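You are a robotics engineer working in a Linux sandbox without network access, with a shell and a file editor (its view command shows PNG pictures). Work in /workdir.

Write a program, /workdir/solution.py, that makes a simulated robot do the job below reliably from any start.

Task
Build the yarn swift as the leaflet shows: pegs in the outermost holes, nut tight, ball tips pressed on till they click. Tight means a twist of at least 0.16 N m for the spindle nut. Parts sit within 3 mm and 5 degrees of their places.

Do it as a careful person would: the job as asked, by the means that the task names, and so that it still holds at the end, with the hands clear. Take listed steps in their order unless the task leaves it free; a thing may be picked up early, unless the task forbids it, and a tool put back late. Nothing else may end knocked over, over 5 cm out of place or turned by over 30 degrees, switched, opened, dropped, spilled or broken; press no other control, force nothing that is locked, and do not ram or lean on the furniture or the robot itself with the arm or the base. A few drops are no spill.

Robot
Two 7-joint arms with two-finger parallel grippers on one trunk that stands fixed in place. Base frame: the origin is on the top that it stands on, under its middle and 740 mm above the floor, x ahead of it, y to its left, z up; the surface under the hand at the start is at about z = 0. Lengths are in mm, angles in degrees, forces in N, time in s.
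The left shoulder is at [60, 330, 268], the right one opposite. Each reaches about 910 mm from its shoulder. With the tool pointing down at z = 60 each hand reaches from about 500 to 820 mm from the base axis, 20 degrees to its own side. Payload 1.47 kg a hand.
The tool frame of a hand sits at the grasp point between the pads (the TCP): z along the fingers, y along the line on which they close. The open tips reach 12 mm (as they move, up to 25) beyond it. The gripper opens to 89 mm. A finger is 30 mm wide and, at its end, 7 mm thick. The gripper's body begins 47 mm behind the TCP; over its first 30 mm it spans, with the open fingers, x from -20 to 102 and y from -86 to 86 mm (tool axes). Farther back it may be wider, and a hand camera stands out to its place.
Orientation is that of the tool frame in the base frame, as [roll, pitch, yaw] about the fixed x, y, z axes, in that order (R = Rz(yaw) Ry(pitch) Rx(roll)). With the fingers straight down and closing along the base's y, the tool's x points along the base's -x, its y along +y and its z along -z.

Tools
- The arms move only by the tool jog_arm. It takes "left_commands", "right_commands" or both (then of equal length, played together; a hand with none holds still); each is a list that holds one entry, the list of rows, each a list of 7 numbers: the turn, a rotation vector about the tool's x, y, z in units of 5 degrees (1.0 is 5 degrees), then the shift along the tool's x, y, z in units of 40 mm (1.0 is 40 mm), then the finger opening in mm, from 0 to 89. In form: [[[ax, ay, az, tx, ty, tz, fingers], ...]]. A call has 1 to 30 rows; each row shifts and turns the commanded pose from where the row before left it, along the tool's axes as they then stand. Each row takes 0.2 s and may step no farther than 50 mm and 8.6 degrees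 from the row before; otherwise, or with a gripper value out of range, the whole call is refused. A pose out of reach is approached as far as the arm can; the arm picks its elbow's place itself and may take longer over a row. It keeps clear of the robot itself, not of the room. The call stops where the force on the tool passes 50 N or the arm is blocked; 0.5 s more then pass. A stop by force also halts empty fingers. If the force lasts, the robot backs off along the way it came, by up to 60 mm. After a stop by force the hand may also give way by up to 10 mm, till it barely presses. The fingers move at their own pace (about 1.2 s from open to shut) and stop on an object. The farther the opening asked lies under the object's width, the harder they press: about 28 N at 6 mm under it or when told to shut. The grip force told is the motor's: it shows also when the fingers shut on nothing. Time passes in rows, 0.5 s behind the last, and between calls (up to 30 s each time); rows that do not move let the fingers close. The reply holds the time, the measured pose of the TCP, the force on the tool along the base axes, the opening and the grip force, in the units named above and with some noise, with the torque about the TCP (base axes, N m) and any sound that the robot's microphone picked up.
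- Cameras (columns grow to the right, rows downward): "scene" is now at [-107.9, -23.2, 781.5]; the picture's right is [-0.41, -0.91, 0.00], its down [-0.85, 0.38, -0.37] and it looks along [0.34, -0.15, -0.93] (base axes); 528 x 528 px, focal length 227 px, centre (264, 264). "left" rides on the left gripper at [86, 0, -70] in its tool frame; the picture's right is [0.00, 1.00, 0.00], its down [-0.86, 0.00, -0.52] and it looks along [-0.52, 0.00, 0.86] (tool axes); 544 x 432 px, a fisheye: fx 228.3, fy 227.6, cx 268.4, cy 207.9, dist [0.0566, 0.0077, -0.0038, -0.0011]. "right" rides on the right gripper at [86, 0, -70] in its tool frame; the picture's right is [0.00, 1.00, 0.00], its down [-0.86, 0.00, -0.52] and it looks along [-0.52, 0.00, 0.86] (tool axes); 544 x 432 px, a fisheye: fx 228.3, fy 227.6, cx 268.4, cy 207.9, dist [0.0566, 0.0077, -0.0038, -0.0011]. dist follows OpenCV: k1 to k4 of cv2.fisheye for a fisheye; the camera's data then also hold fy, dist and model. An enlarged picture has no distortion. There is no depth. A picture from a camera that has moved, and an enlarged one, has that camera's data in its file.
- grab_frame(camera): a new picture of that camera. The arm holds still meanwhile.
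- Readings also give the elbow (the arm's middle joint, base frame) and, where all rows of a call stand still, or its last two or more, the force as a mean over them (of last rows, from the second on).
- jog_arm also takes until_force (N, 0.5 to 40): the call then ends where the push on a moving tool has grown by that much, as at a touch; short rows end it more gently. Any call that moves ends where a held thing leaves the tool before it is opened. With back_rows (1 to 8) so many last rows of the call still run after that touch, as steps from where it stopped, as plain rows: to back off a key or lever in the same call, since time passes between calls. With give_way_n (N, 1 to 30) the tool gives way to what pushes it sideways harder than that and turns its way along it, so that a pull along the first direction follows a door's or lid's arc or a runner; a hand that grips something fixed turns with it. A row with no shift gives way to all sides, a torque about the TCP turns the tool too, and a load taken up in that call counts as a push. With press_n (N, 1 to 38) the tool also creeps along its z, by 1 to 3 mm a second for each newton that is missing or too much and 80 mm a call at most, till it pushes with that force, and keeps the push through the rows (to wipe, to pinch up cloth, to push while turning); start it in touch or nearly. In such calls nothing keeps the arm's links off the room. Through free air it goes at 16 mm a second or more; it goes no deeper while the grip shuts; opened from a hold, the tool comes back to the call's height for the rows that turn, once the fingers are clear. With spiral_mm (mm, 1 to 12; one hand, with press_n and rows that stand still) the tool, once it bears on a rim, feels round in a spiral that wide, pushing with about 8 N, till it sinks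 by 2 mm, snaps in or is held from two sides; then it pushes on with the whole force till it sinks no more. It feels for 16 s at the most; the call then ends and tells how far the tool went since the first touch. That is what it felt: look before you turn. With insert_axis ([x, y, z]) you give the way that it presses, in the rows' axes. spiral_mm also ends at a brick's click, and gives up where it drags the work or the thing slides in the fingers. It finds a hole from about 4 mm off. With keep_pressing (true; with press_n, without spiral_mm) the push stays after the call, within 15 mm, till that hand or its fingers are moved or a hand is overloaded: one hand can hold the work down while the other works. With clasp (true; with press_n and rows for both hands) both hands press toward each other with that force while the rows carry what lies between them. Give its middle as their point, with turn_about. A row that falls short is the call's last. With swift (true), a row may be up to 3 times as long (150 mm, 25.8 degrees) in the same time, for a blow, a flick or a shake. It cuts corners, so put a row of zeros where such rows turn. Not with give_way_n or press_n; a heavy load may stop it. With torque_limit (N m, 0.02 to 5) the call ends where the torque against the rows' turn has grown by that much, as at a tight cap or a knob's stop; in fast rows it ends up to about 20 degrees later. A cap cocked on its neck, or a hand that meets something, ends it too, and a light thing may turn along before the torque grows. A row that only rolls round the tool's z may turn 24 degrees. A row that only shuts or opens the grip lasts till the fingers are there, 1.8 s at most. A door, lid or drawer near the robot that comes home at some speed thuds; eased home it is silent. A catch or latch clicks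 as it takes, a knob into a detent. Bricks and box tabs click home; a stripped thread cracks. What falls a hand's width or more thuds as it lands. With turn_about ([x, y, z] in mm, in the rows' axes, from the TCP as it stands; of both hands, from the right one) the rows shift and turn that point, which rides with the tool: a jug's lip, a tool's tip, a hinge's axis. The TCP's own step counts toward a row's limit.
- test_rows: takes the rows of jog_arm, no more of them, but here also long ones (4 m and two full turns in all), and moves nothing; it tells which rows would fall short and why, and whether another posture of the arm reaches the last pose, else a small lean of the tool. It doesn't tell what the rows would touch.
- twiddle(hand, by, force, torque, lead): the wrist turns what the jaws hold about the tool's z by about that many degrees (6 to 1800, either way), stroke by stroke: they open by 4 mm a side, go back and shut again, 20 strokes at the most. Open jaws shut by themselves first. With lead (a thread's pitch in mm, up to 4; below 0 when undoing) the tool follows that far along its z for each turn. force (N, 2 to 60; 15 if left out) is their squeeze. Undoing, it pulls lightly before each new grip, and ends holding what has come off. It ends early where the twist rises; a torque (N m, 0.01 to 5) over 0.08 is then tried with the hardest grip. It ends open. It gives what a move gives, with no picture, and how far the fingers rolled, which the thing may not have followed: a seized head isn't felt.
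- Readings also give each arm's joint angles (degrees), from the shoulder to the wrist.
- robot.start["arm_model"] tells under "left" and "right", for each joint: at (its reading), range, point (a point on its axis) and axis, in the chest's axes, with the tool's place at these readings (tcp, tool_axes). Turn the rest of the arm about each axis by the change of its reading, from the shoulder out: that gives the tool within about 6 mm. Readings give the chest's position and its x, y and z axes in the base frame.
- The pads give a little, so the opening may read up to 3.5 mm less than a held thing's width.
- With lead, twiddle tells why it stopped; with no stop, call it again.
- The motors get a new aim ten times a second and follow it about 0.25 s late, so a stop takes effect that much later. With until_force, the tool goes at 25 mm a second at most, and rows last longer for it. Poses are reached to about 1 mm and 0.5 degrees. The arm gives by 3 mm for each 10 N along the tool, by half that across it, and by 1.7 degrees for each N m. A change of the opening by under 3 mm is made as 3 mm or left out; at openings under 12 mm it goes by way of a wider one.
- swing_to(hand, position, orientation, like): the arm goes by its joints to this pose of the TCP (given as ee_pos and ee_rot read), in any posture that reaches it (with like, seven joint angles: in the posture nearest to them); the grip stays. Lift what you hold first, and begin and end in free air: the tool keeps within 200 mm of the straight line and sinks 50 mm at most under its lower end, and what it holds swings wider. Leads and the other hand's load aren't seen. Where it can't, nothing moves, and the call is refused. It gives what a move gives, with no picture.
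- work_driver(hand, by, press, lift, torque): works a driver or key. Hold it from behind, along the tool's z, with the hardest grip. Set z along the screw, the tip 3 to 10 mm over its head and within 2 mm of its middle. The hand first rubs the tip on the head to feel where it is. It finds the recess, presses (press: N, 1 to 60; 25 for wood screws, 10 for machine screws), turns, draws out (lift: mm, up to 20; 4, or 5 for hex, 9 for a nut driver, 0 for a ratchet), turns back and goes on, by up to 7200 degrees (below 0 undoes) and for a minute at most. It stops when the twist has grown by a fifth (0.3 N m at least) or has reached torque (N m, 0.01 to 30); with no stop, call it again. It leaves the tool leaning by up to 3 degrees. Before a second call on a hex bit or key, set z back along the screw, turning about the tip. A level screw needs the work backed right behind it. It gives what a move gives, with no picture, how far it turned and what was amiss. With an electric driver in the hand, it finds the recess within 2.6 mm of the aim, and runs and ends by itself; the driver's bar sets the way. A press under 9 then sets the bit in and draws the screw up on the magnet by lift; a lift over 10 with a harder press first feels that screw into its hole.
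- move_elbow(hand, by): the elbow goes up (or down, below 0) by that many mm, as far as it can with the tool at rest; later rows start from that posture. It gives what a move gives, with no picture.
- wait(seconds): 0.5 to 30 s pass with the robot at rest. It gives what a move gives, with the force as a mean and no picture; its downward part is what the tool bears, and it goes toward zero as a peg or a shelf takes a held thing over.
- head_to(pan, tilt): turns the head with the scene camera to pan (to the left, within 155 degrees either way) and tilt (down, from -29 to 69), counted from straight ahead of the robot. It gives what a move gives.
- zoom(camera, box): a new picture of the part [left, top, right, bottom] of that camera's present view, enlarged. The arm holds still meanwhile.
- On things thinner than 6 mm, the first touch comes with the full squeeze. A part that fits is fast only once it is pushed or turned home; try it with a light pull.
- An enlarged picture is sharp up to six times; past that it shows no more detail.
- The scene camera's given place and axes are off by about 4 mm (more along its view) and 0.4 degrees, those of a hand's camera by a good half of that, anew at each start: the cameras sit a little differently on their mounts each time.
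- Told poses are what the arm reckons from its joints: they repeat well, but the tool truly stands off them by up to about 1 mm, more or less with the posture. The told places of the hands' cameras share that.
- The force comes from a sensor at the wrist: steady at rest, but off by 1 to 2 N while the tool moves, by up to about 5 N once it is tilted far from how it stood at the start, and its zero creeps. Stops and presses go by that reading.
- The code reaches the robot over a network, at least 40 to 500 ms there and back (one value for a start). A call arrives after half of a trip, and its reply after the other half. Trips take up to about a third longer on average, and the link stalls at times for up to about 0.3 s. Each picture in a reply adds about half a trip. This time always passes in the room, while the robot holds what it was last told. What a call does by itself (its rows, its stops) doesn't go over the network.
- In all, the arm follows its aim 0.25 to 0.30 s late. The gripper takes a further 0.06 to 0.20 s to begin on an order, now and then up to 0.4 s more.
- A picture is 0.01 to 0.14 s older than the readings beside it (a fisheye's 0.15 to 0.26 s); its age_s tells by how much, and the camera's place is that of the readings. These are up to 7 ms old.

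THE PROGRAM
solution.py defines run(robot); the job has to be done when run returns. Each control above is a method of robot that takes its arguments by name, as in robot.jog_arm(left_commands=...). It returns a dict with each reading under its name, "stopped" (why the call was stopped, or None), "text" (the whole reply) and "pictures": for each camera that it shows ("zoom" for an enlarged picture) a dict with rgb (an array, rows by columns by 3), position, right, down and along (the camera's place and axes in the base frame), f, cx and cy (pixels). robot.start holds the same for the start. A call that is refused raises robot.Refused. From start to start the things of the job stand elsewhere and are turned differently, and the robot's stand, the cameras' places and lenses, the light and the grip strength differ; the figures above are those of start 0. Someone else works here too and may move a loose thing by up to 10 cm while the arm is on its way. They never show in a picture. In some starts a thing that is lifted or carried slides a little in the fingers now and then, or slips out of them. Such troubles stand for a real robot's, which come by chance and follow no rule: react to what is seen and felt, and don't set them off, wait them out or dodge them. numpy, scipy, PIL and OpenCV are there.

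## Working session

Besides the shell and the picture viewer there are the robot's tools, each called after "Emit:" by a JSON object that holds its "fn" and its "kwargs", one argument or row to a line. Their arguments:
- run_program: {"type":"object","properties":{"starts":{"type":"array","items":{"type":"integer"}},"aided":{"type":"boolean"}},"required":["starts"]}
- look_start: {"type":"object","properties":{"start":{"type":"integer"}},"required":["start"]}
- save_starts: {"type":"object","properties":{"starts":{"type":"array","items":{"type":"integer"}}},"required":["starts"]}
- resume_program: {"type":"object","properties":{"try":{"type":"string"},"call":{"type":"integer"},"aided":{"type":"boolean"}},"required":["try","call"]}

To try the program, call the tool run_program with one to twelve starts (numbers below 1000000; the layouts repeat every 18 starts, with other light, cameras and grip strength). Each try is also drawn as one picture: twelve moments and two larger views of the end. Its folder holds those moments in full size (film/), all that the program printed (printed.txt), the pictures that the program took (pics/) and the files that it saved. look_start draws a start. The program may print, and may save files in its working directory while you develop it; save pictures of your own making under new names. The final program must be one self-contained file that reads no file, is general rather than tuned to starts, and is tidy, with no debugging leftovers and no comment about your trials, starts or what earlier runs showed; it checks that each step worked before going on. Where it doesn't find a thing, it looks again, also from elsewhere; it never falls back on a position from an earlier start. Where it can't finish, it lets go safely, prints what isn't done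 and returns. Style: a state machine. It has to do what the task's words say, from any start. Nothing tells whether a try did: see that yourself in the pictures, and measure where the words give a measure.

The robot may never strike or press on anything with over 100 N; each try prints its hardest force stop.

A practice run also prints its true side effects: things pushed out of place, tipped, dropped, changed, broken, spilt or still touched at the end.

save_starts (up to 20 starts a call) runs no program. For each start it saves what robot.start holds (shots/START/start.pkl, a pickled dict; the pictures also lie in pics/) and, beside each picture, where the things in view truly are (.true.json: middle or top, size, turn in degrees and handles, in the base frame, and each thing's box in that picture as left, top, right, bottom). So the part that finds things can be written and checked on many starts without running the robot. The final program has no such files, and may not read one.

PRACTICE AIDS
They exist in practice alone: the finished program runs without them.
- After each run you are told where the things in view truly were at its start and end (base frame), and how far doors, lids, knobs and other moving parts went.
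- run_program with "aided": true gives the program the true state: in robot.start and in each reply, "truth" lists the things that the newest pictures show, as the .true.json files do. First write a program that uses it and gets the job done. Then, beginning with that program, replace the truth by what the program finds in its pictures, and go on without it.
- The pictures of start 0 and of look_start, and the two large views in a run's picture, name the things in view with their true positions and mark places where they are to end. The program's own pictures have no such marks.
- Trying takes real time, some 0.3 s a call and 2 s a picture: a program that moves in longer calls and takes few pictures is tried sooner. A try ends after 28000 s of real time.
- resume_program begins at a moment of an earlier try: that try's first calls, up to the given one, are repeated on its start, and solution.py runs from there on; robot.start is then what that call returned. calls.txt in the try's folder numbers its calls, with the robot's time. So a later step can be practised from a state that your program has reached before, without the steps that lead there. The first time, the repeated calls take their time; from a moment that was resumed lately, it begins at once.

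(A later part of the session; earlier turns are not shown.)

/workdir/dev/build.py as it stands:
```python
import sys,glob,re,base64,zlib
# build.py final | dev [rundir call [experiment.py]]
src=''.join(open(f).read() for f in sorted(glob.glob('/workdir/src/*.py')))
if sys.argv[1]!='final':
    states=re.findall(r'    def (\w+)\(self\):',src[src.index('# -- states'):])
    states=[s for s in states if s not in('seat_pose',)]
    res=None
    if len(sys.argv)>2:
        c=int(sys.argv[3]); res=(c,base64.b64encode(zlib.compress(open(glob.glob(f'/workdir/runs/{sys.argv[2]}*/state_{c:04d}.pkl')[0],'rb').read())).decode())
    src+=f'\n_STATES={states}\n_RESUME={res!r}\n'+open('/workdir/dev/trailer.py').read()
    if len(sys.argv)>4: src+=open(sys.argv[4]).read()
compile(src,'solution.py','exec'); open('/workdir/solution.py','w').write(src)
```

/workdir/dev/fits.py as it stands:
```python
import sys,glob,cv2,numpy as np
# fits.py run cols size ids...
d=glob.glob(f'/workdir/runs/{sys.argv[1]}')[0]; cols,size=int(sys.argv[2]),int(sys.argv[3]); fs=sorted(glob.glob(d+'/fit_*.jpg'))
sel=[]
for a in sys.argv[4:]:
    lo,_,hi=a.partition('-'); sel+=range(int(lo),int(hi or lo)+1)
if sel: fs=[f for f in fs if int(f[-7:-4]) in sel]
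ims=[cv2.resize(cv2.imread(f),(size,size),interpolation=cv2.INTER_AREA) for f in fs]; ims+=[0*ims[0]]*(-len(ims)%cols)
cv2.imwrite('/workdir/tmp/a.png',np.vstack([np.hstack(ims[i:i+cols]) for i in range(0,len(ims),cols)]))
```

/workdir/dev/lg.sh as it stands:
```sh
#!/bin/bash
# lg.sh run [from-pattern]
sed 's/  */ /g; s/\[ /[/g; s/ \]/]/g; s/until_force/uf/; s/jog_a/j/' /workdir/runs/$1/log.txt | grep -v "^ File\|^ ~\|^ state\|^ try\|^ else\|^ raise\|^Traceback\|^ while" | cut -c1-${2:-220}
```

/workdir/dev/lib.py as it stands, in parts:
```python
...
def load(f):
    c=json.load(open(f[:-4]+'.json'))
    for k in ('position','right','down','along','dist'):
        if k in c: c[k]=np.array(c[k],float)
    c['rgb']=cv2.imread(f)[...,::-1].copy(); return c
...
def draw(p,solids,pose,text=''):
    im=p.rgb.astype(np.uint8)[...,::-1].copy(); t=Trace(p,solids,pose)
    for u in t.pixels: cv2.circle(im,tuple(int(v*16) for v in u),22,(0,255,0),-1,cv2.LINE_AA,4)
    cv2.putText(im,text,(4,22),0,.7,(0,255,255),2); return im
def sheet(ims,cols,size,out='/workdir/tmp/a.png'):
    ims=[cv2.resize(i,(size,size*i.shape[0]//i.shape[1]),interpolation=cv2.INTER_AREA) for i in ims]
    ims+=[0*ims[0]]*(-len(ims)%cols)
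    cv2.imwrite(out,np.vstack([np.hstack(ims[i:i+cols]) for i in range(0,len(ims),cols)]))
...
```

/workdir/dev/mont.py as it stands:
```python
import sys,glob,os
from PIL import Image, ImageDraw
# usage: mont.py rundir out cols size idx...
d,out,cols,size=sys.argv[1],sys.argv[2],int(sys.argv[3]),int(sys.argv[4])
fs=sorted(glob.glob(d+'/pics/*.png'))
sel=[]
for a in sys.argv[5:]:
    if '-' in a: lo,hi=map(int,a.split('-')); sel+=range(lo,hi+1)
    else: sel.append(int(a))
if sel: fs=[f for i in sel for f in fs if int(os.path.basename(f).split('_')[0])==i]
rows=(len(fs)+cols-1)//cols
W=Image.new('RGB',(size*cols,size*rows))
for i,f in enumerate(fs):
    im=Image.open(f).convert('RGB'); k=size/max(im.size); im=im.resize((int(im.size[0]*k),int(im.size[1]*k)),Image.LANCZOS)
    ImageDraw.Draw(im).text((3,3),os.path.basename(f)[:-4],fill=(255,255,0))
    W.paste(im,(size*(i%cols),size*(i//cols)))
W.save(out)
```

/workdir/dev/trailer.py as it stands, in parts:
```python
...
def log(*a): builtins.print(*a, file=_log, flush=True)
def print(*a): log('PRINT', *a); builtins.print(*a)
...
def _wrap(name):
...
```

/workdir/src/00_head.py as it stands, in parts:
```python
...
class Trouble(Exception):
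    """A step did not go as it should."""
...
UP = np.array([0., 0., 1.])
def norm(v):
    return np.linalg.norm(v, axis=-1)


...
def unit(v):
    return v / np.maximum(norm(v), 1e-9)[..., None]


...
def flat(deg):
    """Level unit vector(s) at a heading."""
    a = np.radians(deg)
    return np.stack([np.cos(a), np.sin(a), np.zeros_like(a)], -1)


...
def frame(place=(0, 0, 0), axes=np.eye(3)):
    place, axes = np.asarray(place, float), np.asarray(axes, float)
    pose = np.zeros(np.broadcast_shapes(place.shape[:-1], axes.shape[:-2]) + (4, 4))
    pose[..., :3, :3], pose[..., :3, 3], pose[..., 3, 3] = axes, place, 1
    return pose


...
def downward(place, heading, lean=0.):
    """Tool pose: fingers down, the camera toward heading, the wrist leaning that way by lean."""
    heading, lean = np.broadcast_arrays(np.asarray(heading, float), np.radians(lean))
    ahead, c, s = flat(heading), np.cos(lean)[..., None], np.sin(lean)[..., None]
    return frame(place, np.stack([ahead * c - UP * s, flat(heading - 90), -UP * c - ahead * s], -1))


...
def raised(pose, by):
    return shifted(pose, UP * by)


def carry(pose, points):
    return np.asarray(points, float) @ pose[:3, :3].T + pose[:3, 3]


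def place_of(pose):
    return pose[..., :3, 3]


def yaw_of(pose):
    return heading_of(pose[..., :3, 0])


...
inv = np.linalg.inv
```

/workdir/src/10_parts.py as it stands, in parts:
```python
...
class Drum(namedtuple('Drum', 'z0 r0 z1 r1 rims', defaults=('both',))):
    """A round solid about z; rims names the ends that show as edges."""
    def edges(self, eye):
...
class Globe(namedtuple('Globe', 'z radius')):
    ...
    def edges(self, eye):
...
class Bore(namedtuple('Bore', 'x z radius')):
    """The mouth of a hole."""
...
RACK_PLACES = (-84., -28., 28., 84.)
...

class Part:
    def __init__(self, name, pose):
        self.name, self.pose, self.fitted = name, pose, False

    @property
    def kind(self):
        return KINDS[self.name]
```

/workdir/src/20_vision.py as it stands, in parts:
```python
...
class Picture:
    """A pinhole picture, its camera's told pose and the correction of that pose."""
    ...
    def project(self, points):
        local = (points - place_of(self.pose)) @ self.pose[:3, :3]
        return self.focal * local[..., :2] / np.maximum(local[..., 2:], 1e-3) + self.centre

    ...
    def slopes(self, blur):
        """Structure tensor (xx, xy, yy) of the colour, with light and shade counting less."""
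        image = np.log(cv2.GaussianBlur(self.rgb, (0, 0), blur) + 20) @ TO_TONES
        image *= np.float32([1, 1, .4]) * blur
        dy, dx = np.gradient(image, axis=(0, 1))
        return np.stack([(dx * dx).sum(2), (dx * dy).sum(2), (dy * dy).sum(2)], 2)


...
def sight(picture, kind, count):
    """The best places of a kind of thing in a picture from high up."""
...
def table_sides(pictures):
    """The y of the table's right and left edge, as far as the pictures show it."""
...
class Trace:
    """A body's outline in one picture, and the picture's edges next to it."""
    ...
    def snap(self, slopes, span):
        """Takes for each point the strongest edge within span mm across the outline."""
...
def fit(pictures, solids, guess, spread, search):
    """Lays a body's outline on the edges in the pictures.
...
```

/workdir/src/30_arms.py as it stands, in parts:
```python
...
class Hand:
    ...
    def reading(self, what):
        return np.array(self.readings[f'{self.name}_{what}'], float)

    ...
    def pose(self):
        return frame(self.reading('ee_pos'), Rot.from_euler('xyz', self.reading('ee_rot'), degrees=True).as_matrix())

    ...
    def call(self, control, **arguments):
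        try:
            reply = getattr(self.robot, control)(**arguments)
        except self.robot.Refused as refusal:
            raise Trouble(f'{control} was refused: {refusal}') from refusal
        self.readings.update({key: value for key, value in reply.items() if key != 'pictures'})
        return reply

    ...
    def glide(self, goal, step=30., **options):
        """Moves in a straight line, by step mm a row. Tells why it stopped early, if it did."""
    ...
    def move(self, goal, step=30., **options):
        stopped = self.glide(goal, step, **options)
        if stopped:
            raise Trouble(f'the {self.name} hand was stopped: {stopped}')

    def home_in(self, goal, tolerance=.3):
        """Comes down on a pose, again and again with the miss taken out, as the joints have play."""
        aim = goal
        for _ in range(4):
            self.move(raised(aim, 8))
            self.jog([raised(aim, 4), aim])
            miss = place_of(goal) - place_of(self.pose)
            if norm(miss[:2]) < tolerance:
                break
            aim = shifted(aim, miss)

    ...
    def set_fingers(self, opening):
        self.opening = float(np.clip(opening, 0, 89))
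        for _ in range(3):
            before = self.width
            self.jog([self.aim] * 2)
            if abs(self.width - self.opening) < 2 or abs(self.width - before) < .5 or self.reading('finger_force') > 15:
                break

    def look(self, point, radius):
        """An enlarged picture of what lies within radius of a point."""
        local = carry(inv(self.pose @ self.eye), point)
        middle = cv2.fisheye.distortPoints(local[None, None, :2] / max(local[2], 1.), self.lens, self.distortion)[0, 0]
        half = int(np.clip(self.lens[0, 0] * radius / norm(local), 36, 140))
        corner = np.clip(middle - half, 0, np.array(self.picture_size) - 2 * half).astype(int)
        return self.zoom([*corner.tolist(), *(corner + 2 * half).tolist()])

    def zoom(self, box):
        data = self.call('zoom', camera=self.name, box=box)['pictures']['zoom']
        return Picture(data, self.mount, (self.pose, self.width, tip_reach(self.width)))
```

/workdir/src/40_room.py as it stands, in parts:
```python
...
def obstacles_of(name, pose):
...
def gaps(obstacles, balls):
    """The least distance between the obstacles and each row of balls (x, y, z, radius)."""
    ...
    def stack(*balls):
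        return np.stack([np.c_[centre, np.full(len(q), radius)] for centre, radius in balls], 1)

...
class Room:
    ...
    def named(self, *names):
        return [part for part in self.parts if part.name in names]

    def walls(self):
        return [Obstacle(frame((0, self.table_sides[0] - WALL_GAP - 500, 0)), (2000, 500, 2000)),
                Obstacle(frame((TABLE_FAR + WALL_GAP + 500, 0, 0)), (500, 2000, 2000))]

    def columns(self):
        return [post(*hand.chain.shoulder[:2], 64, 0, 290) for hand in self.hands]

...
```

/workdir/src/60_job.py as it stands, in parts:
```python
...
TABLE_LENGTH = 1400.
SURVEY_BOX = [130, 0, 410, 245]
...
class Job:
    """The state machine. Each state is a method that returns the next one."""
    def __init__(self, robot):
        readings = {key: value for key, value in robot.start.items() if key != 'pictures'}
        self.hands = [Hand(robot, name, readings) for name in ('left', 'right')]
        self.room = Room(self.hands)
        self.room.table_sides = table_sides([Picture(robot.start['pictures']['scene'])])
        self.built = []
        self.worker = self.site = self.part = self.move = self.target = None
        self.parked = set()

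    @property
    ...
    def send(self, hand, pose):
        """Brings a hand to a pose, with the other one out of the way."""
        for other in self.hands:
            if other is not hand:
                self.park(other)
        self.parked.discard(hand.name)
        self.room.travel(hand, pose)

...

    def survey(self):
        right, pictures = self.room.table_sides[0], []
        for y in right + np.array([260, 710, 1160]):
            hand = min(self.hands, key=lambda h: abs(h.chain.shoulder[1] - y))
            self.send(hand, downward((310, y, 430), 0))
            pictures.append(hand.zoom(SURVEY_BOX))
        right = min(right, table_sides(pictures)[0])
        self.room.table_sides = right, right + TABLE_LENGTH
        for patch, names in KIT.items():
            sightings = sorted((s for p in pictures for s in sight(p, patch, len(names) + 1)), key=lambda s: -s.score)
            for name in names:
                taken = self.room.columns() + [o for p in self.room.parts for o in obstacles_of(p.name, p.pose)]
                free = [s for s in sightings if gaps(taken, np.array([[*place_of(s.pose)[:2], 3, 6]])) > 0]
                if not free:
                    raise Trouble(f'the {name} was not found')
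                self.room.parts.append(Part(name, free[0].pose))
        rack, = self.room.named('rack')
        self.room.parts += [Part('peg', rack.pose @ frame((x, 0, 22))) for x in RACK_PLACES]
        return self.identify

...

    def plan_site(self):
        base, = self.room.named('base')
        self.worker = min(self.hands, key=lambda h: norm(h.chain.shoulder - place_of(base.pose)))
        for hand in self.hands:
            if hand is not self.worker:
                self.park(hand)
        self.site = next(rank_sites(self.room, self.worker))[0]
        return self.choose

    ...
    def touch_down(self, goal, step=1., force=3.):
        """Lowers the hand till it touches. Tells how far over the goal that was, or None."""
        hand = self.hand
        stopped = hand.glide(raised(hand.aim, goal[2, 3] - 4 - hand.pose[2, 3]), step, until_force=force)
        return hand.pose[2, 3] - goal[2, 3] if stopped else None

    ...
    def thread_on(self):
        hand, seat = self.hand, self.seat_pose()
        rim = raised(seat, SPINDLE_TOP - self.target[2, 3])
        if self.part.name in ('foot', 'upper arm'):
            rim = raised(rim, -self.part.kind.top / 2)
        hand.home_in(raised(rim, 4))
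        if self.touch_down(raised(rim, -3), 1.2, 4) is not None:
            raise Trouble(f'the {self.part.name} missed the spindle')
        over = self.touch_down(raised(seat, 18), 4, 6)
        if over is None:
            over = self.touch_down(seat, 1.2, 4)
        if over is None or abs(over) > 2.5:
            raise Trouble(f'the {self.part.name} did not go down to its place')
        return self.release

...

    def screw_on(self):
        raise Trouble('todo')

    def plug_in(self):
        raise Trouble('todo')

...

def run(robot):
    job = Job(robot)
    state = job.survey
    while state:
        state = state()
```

View /workdir/runs/014_start16/film.png

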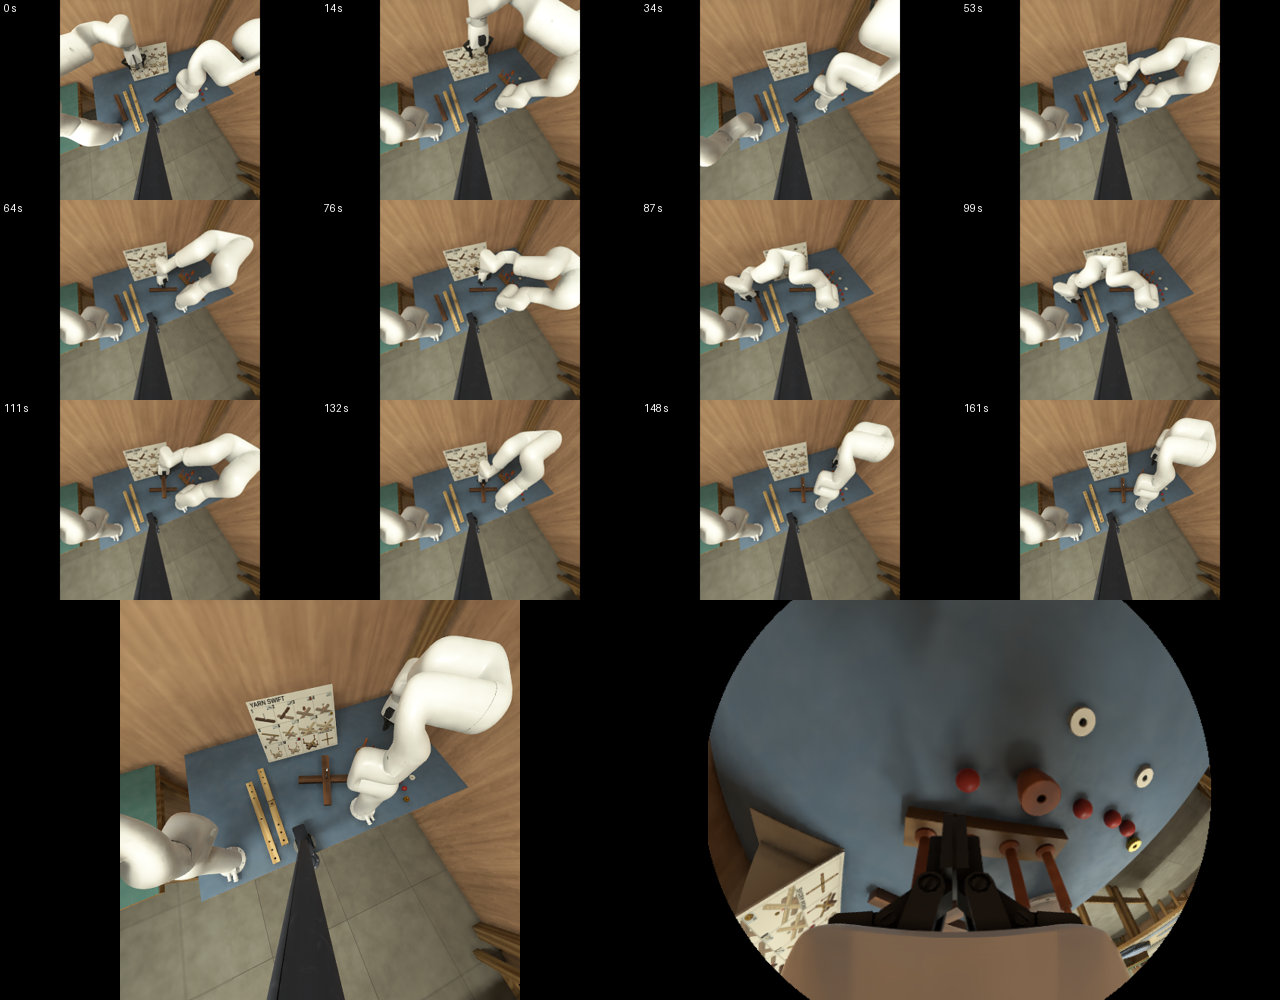

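```bash
cd /workdir && python3 - <<'EOF'
s=open('src/60_job.py').read()
a=s.index("    def survey(self):"); b=s.index("    def plan_site")
s=s[:a]+'''    def survey(self):
        right, pictures = self.room.table_sides[0], []
        x, ys = VIEWS[self.surveys % len(VIEWS)]
        self.surveys += 1
        for y in right + np.array(ys):
            hand = min(self.hands, key=lambda h: abs(h.chain.shoulder[1] - y))
            self.send(hand, downward((x, y, 430), 0))
            pictures.append(hand.zoom(SURVEY_BOX))
        right = min(right, table_sides(pictures)[0])
        self.room.table_sides = right, right + TABLE_LENGTH
        self.room.take_stock(pictures, self.built)
        return self.choose if self.built else self.plan_site

'''+s[b:]
a=s.index("KIT = "); b=s.index("ARM_END")
s=s[:a]+"VIEWS = ((310, (260, 710, 1160)), (250, (170, 520, 870, 1220)), (380, (330, 620, 910, 1200)))\n"+s[b:]
s=s.replace("        self.parked = set()\n","        self.parked, self.surveys, self.troubles = set(), 0, 0\n")
s=s.replace('''        over = self.touch_down(raised(seat, 18), 4, 6)
        if over is None:
            over = self.touch_down(seat, 1.2, 4)
''','''        for _ in range(4):
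            self.touch_down(raised(seat, 9), 2.5, 6)
            over = self.touch_down(seat, 1.2, 4)
            if over is None or over < 2.5:
                break
''')
s=s.replace('''    def screw_on(self):''','''    def recover(self):
        for hand in self.hands:
            if hand.load and hand.width > 3:
                return None
            if hand.load:
                hand.load = None
                hand.set_fingers(60)
        return self.survey

    def screw_on(self):''')
s=s.replace('''def run(robot):
    job = Job(robot)
    state = job.survey
    while state:
        state = state()
''','''    def run(self, state):
        while state:
            try:
                state = state()
            except Trouble as trouble:
                print(trouble)
                self.troubles += 1
                state = self.recover if self.troubles < 3 else None


def run(robot):
    job = Job(robot)
    job.run(job.survey)
''').replace("raise Trouble('todo')\n\n\n    def run","raise Trouble('todo')\n\n    def run")
open('src/60_job.py','w').write(s)

s=open('src/10_parts.py').read()
s=s.replace('''

class Part:''','''# What lies on the table at the start, by its look from afar.
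KIT = {'arm': ('lower arm', 'upper arm'), 'foot': ('base', 'foot'), 'leaflet': ('leaflet',), 'rack': ('rack',),
       'spacer': ('spacer',), 'washer': ('washer',) * 2, 'nut': ('nut',), 'ball': ('ball',) * 4}


class Part:''')
open('src/10_parts.py','w').write(s)

s=open('src/40_room.py').read()
s=s.replace('''    def walls(self):''','''    def take_stock(self, pictures, built):
        """Finds everything that is not built in yet."""
        parts = list(built)
        for patch, names in KIT.items():
            names = list(names)
            same = [part for part in built if part.kind.patch == patch]
            for part in same:
                names.remove(part.name)
            mounted = [o for part in same for o in obstacles_of(part.name, part.pose)]
            sightings = []
            for picture in pictures if names else ():
                for s in sight(picture, patch, len(KIT[patch]) + 2):
                    ray = np.linspace(place_of(s.pose), place_of(picture.pose), 60)
                    if gaps(mounted, np.c_[ray, np.full(60, 6)]) > 0:
                        sightings.append(s)
            sightings.sort(key=lambda s: -s.score)
            for name in names:
                taken = self.columns() + [o for part in parts for o in obstacles_of(part.name, part.pose)]
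                free = [s for s in sightings if gaps(taken, np.array([[*place_of(s.pose)[:2], 3, 6]])) > 0]
                if not free:
                    raise Trouble(f'the {name} was not found')
                parts.append(Part(name, free[0].pose))
        rack = next(part for part in parts if part.name == 'rack')
        self.parts = parts + [Part('peg', rack.pose @ frame((x, 0, 22))) for x in RACK_PLACES]
        if not built:
            leaflet, = self.named('leaflet')
            near, far = sorted(self.named('base', 'foot'), key=lambda p: norm(place_of(p.pose - leaflet.pose)))
            near.name, far.name = 'base', 'foot'

    def walls(self):''')
open('src/40_room.py','w').write(s)
EOF
cat > tmp/e.py <<'EOF'

def experiment(job, name):
    job.surveys, job.troubles = 0, 0
    Job.screw_on = lambda s: None; _wrap('screw_on')
    job.run(getattr(job, name))
EOF
python3 dev/build.py dev 014_start16 72 tmp/e.py; tail -3 runs/014_start16/calls.txt
```

```text
83 157.9 s jog_arm
84 159.5 s jog_arm
85 160.9 s swing_to
```

Emit:
{"fn": "resume_program", "kwargs": {
  "try": "014_start16",
  "call": 72
}}

```text
start 16: the program ran to its end; ended at 223 s after 52 calls; force stops 0; side effects: sw ring1 is still touched; picture: runs/015_start16/film.png
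truly, at the start (base frame, mm): 
truly, at the end (base frame, mm): 
the washer missed the spindle
```

```bash
cd /workdir && dev/lg.sh 015_start16 150 | tail -n +12; python3 dev/fits.py 015_start16 4 420
```

```text
 82 155s j r 2 [352.6 -634.2 51.7] [-180. -0.1 -74.9] F [0. 0. 0.2] T [1 1 1] w 37.2 27.4
 83 157s j r 6 [352.3 -633.8 75.5] [-180. -0.1 -74.9] F [-0.2 0.2 -0.6] T [-3 -3 0] w 37.2 27.8
 84 159s j r 4 [352.5 -633.7 121.2] [-180. -0.1 -74.9] F [0.2 -0.2 -0.2] T [3 4 0] w 37.2 28.0
STATE bring call 84 built 2 spacer
 85 161s swing r [395.2 -387.7 289.8] [-179.2 0.4 -39.7] F [0. -0.3 -0.6] T [3 -1 1] w 37.2 27.9
 86 162s swing r [279.6 -224.9 228.] [-179.9 0. -4.8] F [-0.2 0.1 -0.2] T [1 -2 0] w 37.2 28.5
 fit 2 measure_load sup 0.85 n 195 at [277.1 -224.9 174.9] d [-2.3 -0.3 -1.4] [0.1 1.2 0.]
 fit 3 measure_seat sup 0.93 n 42 at [280.2 -225.3 0.] d [0.2 0.3 0.] [0. 0. 0.]
STATE thread_on call 88 built 2 spacer
 89 165s j r 2 [281.6 -225.3 180.2] [-179.9 -1.2 -5.] F [0. -0.3 -0.4] T [5 0 1] w 37.2 27.9
 90 166s j r 2 [281.5 -225.6 172.1] [-179.9 -1.2 -5.] F [-0.1 -0.5 -0.4] T [8 -1 1] w 37.2 27.8
 91 167s j r 1 [281.7 -224.6 180.] [-179.9 -1.2 -5.] F [0.3 0.2 -0.2] T [-3 4 1] w 37.2 28.4
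 92 168s j r 2 [282. -224.7 172.2] [-179.9 -1.2 -5.] F [-0.1 0.3 -0.5] T [-4 -2 1] w 37.2 27.7
 93 170s j r 1 [281.3 -224.8 180.3] [-179.9 -1.2 -5.] F [0.2 -0.1 -0.5] T [1 3 0] w 37.2 27.9
 94 171s j r 2 [281.2 -224.8 172.5] [-179.9 -1.2 -5.] F [0.1 -0.1 -0.3] T [2 2 1] w 37.2 28.2
 95 172s j r 1 [281.8 -225.7 179.2] [-179.9 -1.1 -5.] F [-0.2 0.2 -0.4] T [-3 0 0] w 37.2 27.6
 96 173s j r 2 [282.1 -225.4 172.] [-179.9 -1.2 -5.] F [-0.1 0. -0.2] T [2 0 2] w 37.2 27.9
 97 176s j r 10 {'uf': 4} [281.9 -225.1 161.] [-179.9 -1.2 -5.] F [0. -0.1 -0.1] T [2 0 1] w 37.2 28.0
 98 183s j r 30 {'uf': 6} [280.4 -225.2 88.6] [-179.9 -1.1 -5.] F [-0.4 0. -0.4] T [1 -4 2] w 37.2 28.3
 99 184s j r 3 {'uf': 6} [280.5 -225.1 81.3] [-179.9 -1.1 -5.] F [0. 0.1 0.] T [-1 1 1] w 37.2 27.4
 100 187s j r 9 {'uf': 4} [281. -224.8 73.9] [-179.9 -1.2 -5.] F [0. -0.5 0.8] T [5 3 1] w 37.2 28.6 stopped in row 9 (righ
STATE release call 100 built 2 spacer
 101 189s j r 2 [280.9 -225.7 73.8] [-179.9 -1.2 -5.] F [0. -0.1 0.] T [3 0 1] w 50.0 0.2
 102 191s j r 7 [280.7 -225. 164.8] [-179.9 -1.2 -5.] F [0.2 0.1 0.] T [0 4 0] w 50.0 0.0
STATE check call 102 built 3 spacer
 fit 4 check sup 0.70 n 245 at [279. -225. 18.] d [-1.3 0.2 -4.] [0. 0. 0.]
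STATE choose call 103 built 3 spacer
STATE approach call 103 built 3 washer
 104 194s swing r [384.4 -431.9 290.3] [179.9 -0.5 -17.4] F [0.1 0.1 0.1] T [0 2 1] w 50.0 0.0
 105 196s swing r [255.4 -678.5 95.4] [179.9 0. -30.] F [0.1 -0.2 -0.3] T [4 2 1] w 50.0 0.0
 106 197s j r 2 [255.5 -678.5 95.5] [-180. -0.1 -30.] F [-0.2 0.1 0.2] T [-1 -2 0] w 47.3 0.0
 fit 5 fitted sup 0.96 n 214 at [257.2 -681.7 0.] d [1. -3.5 0.] [0. 0. 0.]
STATE pick call 107 built 3 washer
 108 199s j r 1 [257.5 -681.7 71.1] [-180. -0.1 -29.9] F [0.1 -0.5 0.2] T [8 2 1] w 47.3 0.0
 109 201s j r 6 {'uf': 8} [256.7 -681.5 35.8] [-180. 0. -30.] F [-0.3 -0.1 0.] T [3 -4 2] w 47.3 0.0
 110 202s j r 1 [256.9 -681.7 38.2] [-180. -0.1 -30.] F [-0.3 -0.2 0.1] T [4 -3 0] w 47.3 0.1
 111 204s j r 2 [257.2 -681.7 29.9] [-180. -0.1 -29.9] F [-0.4 0.2 0.] T [-2 -5 1] w 47.3 0.1
 112 205s j r 2 [257.4 -682. 26.4] [-180. -0.1 -30.] F [0.2 0. 0.2] T [0 3 1] w 47.3 0.1
 113 206s j r 2 [257.5 -681.9 26.2] [-180. -0.1 -29.9] F [-0.2 0. 0.2] T [2 -1 1] w 31.6 27.9
 114 209s j r 6 [257.3 -681.4 50.] [-180. -0.1 -29.9] F [0.2 -0.3 -0.2] T [5 3 0] w 31.6 28.5
 115 210s j r 4 [257.1 -681.8 96.3] [-180. -0.1 -30.] F [0. -0.5 -0.4] T [6 0 0] w 31.6 28.1
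STATE bring call 115 built 3 washer
 116 212s swing r [384.9 -429. 291.1] [-178.8 -0.5 12.7] F [-0.2 0.2 0.3] T [-3 -2 1] w 31.6 28.2
 117 214s swing r [279.7 -225.1 182.5] [-179.9 -0.1 54.9] F [0. -0.3 -0.2] T [5 0 2] w 31.6 28.1
 fit 6 measure_load sup 0.89 n 159 at [279.6 -225.6 155.6] d [-0.2 -0.3 -0.7] [0. 0.8 0.]
 fit 7 measure_seat sup 0.88 n 42 at [281.4 -224.9 0.] d [-0.8 1. 0.] [0. 0. 0.]
STATE thread_on call 119 built 3 washer
 120 216s j r 1 [281.7 -224.5 153.7] [180. -0.7 54.9] F [0.6 0. 0.3] T [2 8 1] w 31.6 27.8
 121 218s j r 2 [280.9 -224.9 146.] [180. -0.7 54.9] F [0.1 -0.2 0.3] T [4 3 2] w 31.6 27.7
 122 219s j r 1 [281.9 -224.6 154.] [180. -0.7 54.9] F [-0.1 0.1 0.2] T [-1 0 1] w 31.6 27.9
 123 220s j r 2 [281.4 -224.8 146.] [180. -0.7 54.9] F [0. 0.1 0.1] T [-1 1 1] w 31.6 28.2
 124 222s j r 10 {'uf': 4} [281.8 -224.7 140.1] [180. -0.7 54.9] F [-0.4 -0.2 0.6] T [1 -5 2] w 31.6 28.1 stopped in row 8 (righ
TROUBLE the washer missed the spindle
PRINT the washer missed the spindle
STATE recover call 124 built 3 washer
```

View /workdir/tmp/a.png

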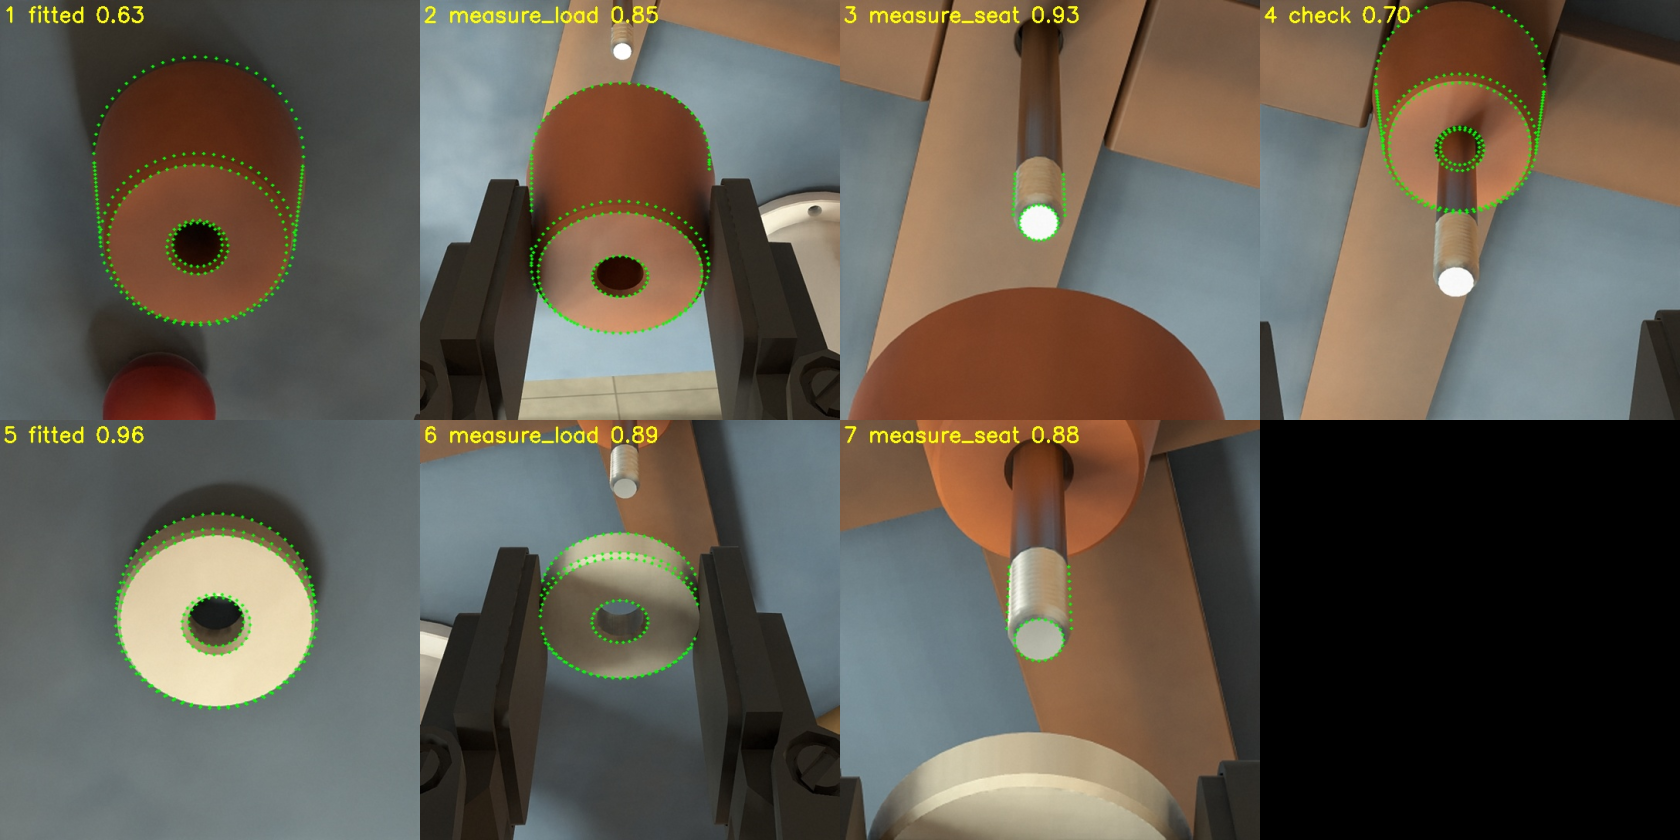

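```bash
cd /workdir && cat >> dev/lib.py <<'EOF'
def logged(run,n):
    """picture, solids, guess, result of a logged fit"""
    d=glob.glob(f'/workdir/runs/{run}*')[0]
    rec=[r for r in pickle.load(open(d+'/fits.pkl','rb')) if r[0]==n][0]; told,pose,gr=rec[2][0]
    best=None
    for f in glob.glob(d+'/pics/*zoom.json'):
        c=json.load(open(f)); e=norm(np.array(c['position'])-place_of(told))+norm(np.array(c['along'])-told[:3,2])*50
        if e<.5:
            P=Picture(load(f[:-5]+'.png'),inv(told)@pose,gr); k=(abs(P.project(carry(rec[4],[0,0,np.mean([s[1][0] if s[0]=='Drum' else 10 for s in rec[7]])]))-272).max())
            if best is None or k<best[0]: best=(k,P)
    return best[1],[globals()[a](*b) for a,b in rec[7]],rec[3],rec[4]
from scipy.spatial import cKDTree
def dims(factory,views,free=None):
    """views: (picture, pose, free axes 'xyz')"""
    d=np.array(factory.__defaults__,float); d0=d.copy(); poses=[v[1] for v in views]
    for it in range(7):
        T=[]
        for k,(P,_,ax) in enumerate(views):
            r=fit([P],factory(*d),poses[k],[5*('x' in ax),5*('y' in ax),5*('z' in ax),0,0,0],(3*('x' in ax),3*('y' in ax),0) if it==0 else (0,0,0)); poses[k]=r.pose
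            t=Trace(P,factory(*d),r.pose); t.snap(P.slopes(1.3),1.4 if it<3 else .6); T.append(t)
        def res(v):
            out=[]
            for k,(P,_,ax) in enumerate(views):
                t=T[k]; X=poses[k]@frame(v[len(d)+3*k:][:3]*[a in ax for a in 'xyz']); eye=carry(inv(X),place_of(P.pose))
                pts,tg=(np.vstack(a) for a in zip(*(e for s in factory(*v[:len(d)]) for e in s.edges(eye))))
                _,j=cKDTree(pts).query(t.points); pts,tg=pts[j],tg[j]
                u=P.project(carry(X,pts)); n=unit((P.project(carry(X,pts+.1*tg))-u)[:,::-1]*[1,-1]); n*=np.sign(np.sum(n*t.normals,1))[:,None]
                out.append(t.weights*np.sum((u-t.edges)*n,1)/t.scale)
            return np.concatenate(out)
        v=np.r_[d,np.zeros(3*len(views))]; r=res(v); J=np.clip(np.stack([(res(v+1e-3*e)-r)/1e-3 for e in np.eye(len(v))],1),-4,4); w=1/(1+(r/.3)**2)
        v=v-np.linalg.solve(J.T@(w[:,None]*J)+.3*np.eye(len(v)),J.T@(w*r)); d=v[:len(d)]
        poses=[X@frame(v[len(d)+3*k:][:3]) for k,X in enumerate(poses)]
    print(factory.__name__,dict(zip(factory.__code__.co_varnames,d.round(2).tolist())))
    ims=[]
    for (P,G,ax),X in zip(views,poses):
        r=fit([P],factory(*d),X,[5,5,5,0,0,0],(0,0,0)); print('  ',place_of(X),place_of(inv(G)@X),'free',place_of(inv(X)@r.pose),'%.2f'%r.support); ims.append(draw(P,factory(*d),X))
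    return ims
EOF
python3 - <<'EOF'
exec(open('/workdir/dev/lib.py').read())
def washer(r=16,h=6.5,c=.7,rh=4.5,ch=1): return [Drum(0,r,h-c,r),Drum(h-c,r,h,r-c,'top'),Bore(0,h,rh+ch),Bore(0,h-ch,rh)]
def spacer(rb=22,rt=17,h=38.5,c=1.5,rh=4.5,ch=1): return [Drum(0,rb,h-c,rt),Drum(h-c,rt,h,rt-c,'top'),Bore(0,h,rh+ch),Bore(0,h-ch,rh)]
V=lambda n,ax:(logged('015',n)[0],logged('015',n)[2],ax)
ims=dims(spacer,[V(1,'xy'),V(2,'xy'),V(4,'xy')])+dims(washer,[V(5,'xy'),V(6,'xy')])
sheet(ims,3,544)
EOF
```

```text
spacer {'rb': 22.41, 'rt': 16.41, 'h': 38.89, 'c': 0.0, 'rh': 4.49, 'ch': 1.04}
   [ 352.61 -633.24    0.  ] [ 1.41 -1.98  0.  ] free [ 0.01  0.02 -0.04] 0.85
   [ 278.18 -225.07  176.3 ] [-1.23 -0.38  0.  ] free [-0.13 -0.   -0.16] 0.93
   [ 280.2  -225.12   22.  ] [-0.04  0.18  0.  ] free [0.24 0.   0.57] 0.78
washer {'r': 15.53, 'h': 8.08, 'c': 0.09, 'rh': 4.46, 'ch': 0.98}
   [ 257.76 -681.93    0.  ] [ 1.51 -3.76  0.  ] free [ 0.32 -0.19  0.72] 0.95
   [ 280.58 -224.25  156.3 ] [ 1.49 -0.28 -0.  ] free [-0.44  0.01 -0.49] 0.90
```

View /workdir/tmp/a.png

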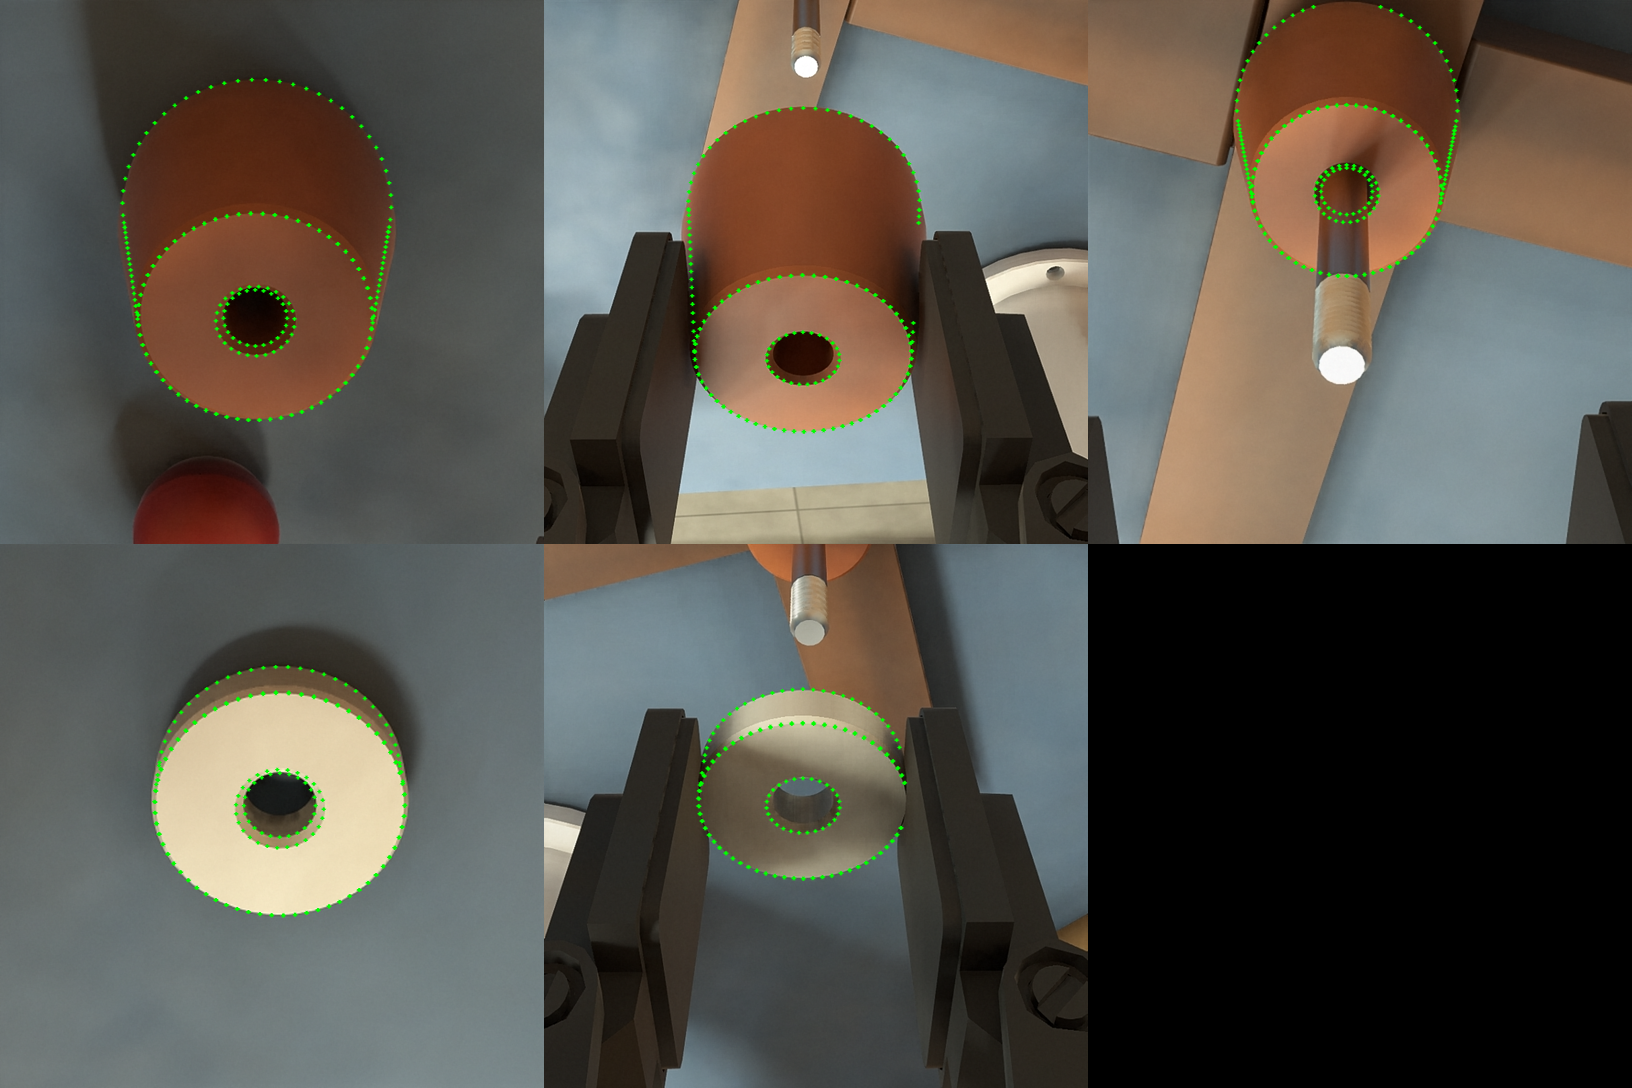

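```bash
cd /workdir && cat > tmp/e.py <<'EOF'

def experiment(job, name):
    hand = job.worker; base = job.built[0]; room = job.room; saved = {}
    def touch(label, p, heading=0.):
        P = downward(np.array(p) + UP * 25, heading)
        job.send(hand, raised(P, 45)); hand.move(raised(P, 5), 10)
        hand.glide(raised(P, -5), .35, until_force=2.5)
        f = hand.call('wait', seconds=1.)
        log('TOUCH', label, hand.pose[2, 3] - 25, hand.reading('contact_force'))
        hand.move(raised(P, 45), 15)
    def views(label, p, r, heads):
        out = []
        for h, back, up in heads:
            job.send(hand, downward(np.array(p) + UP * up - flat(h) * back, h)); P = hand.look(np.array(p), r); out.append((P.told, P.gripper))
        saved[label] = out
    hand.set_fingers(0)
    c = place_of(base.pose) * [1, 1, 0]
    touch('table', c + flat(yaw_of(base.pose) + 135) * 75)
    touch('foot', c + flat(yaw_of(base.pose) + 90) * 60 + UP * 22)
    touch('spindle', c + flat(90) * 3.5 + UP * 115)
    hand.set_fingers(80)
    views('spindle', c + UP * 100, 40, [(-80, 0, 65), (100, 0, 65), (100, 86, 65), (10, 0, 65)])
    w = max(room.named('washer'), key=lambda p: p.pose[0, 3]); p = place_of(w.pose)
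    views('washer', p + UP * 5, 30, [(-150, 0, 60), (30, 0, 60), (30, 86, 60), (-60, 0, 25), (-60, 0, 90)])
    hand.set_fingers(0)
    touch('table2', p + [-40, -30, 0], -60); touch('washer', p + UP * 7 + [2, -3, 0], -60)
    hand.set_fingers(80)
    n = place_of(room.named('nut')[0].pose)
    views('nut', n + UP * 8, 30, [(-160, 0, 70), (-30, 0, 70), (-100, 50, 70), (-100, 0, 40)])
    hand.set_fingers(0)
    touch('nut', n + UP * 14, -100)
    pickle.dump((saved, hand.mount), open('views.pkl', 'wb'))
EOF
python3 dev/build.py dev 015_start16 103 tmp/e.py
```

```text
(no output)
```

Emit:
{"fn": "resume_program", "kwargs": {
  "try": "015_start16",
  "call": 103
}}

```text
start 16: the program ran to its end; ended at 304 s after 54 calls; force stops 0; side effects: none; picture: runs/016_start16/film.png
truly, at the start (base frame, mm): 
truly, at the end (base frame, mm): 
told, P.gripper))
    ~~~~~~~~^^^^^^^^^^^^^^^^^^^^^^^^^^^^^^^^^^^^^^^^^^^^^^^^^^^^^^^^^^^
  File "solution.py", line 1098, in send
    self.room.travel(hand, pose)
    ~~~~~~~~~~~~~~~~^^^^^^^^^^^^
  File "solution.py", line 899, in travel
    raise Trouble(f'the {hand.name} hand has no free way to {place_of(goal).round()}')
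<run_path>.Trouble: the right hand has no free way to [  20. -509.   78.]
```

```bash
cd /workdir && dev/lg.sh 016_start16 130 | grep -B2 TOUCH; python3 dev/mont.py runs/016_start16 tmp/a.png 6 300 $(ls runs/016_start16/pics | grep zoom.png | cut -c1-3 | tail -11 | sed 's/^0*//'); ls runs/016_start16/pics | grep zoom.png
```

```text
 108 204s j r 29 {'uf': 2.5} [347.8 -193.6 24.3] [-179.9 0. -0.2] F [-0.1 -0.3 -0.1] T [6 -3 2] w 0.0 22.4 stopped in row 21 (rig
 109 205s wait r {'seconds': 1.0} [347.8 -193.6 24.3] [-179.9 0. -0.2] F [-0.1 -0.1 -0.3] T [2 -2 1] w 0.0 22.4
TOUCH table -0.6999999999999993 [-0.1 -0.1 -0.3]
--
 113 215s j r 29 {'uf': 2.5} [336.7 -246. 46.2] [-179.9 0. -0.2] F [-0.1 0.2 0.6] T [-3 3 1] w 0.0 21.9 stopped in row 22 (rig
 114 217s wait r {'seconds': 1.0} [336.8 -245.9 46.3] [-179.9 0. -0.2] F [-0.1 0. 0.3] T [1 0 1] w 0.0 22.3
TOUCH foot 21.299999999999997 [-0.1 0. 0.3]
--
 119 228s j r 29 {'uf': 2.5} [280.6 -221.8 139.4] [-179.9 0. -0.2] F [0. 0. 0.3] T [1 1 1] w 0.0 22.0 stopped in row 23 (rig
 120 230s wait r {'seconds': 1.0} [280.6 -221.8 139.4] [-179.9 0. -0.2] F [-0.1 -0.3 0.6] T [4 2 2] w 0.0 22.1
TOUCH spindle 114.4 [-0.1 -0.3 0.6]
--
 145 280s j r 29 {'uf': 2.5} [216.5 -708.2 24.3] [179.8 0. -59.8] F [-0.6 0. 0.5] T [3 -7 1] w 0.0 21.4 stopped in row 22 (rig
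 146 282s wait r {'seconds': 1.0} [216.5 -708.3 24.3] [179.8 0. -59.8] F [-0.5 -0.4 0.4] T [9 -7 2] w 0.0 21.6
TOUCH table2 -0.6999999999999993 [-0.5 -0.4 0.4]
--
 150 291s j r 29 {'uf': 2.5} [258.2 -681.3 32.3] [179.8 0. -59.8] F [-0.2 -0.2 0.5] T [7 0 2] w 0.0 21.4 stopped in row 19 (rig
 151 293s wait r {'seconds': 1.0} [258.2 -681.4 32.3] [179.8 0. -59.8] F [0. -0.3 0.4] T [8 0 2] w 0.0 21.2
TOUCH washer 7.299999999999997 [0. -0.3 0.4]
133_zoom.png
158_zoom.png
161_zoom.png
163_zoom.png
165_zoom.png
168_zoom.png
171_zoom.png
173_zoom.png
175_zoom.png
177_zoom.png
193_zoom.png
195_zoom.png
```

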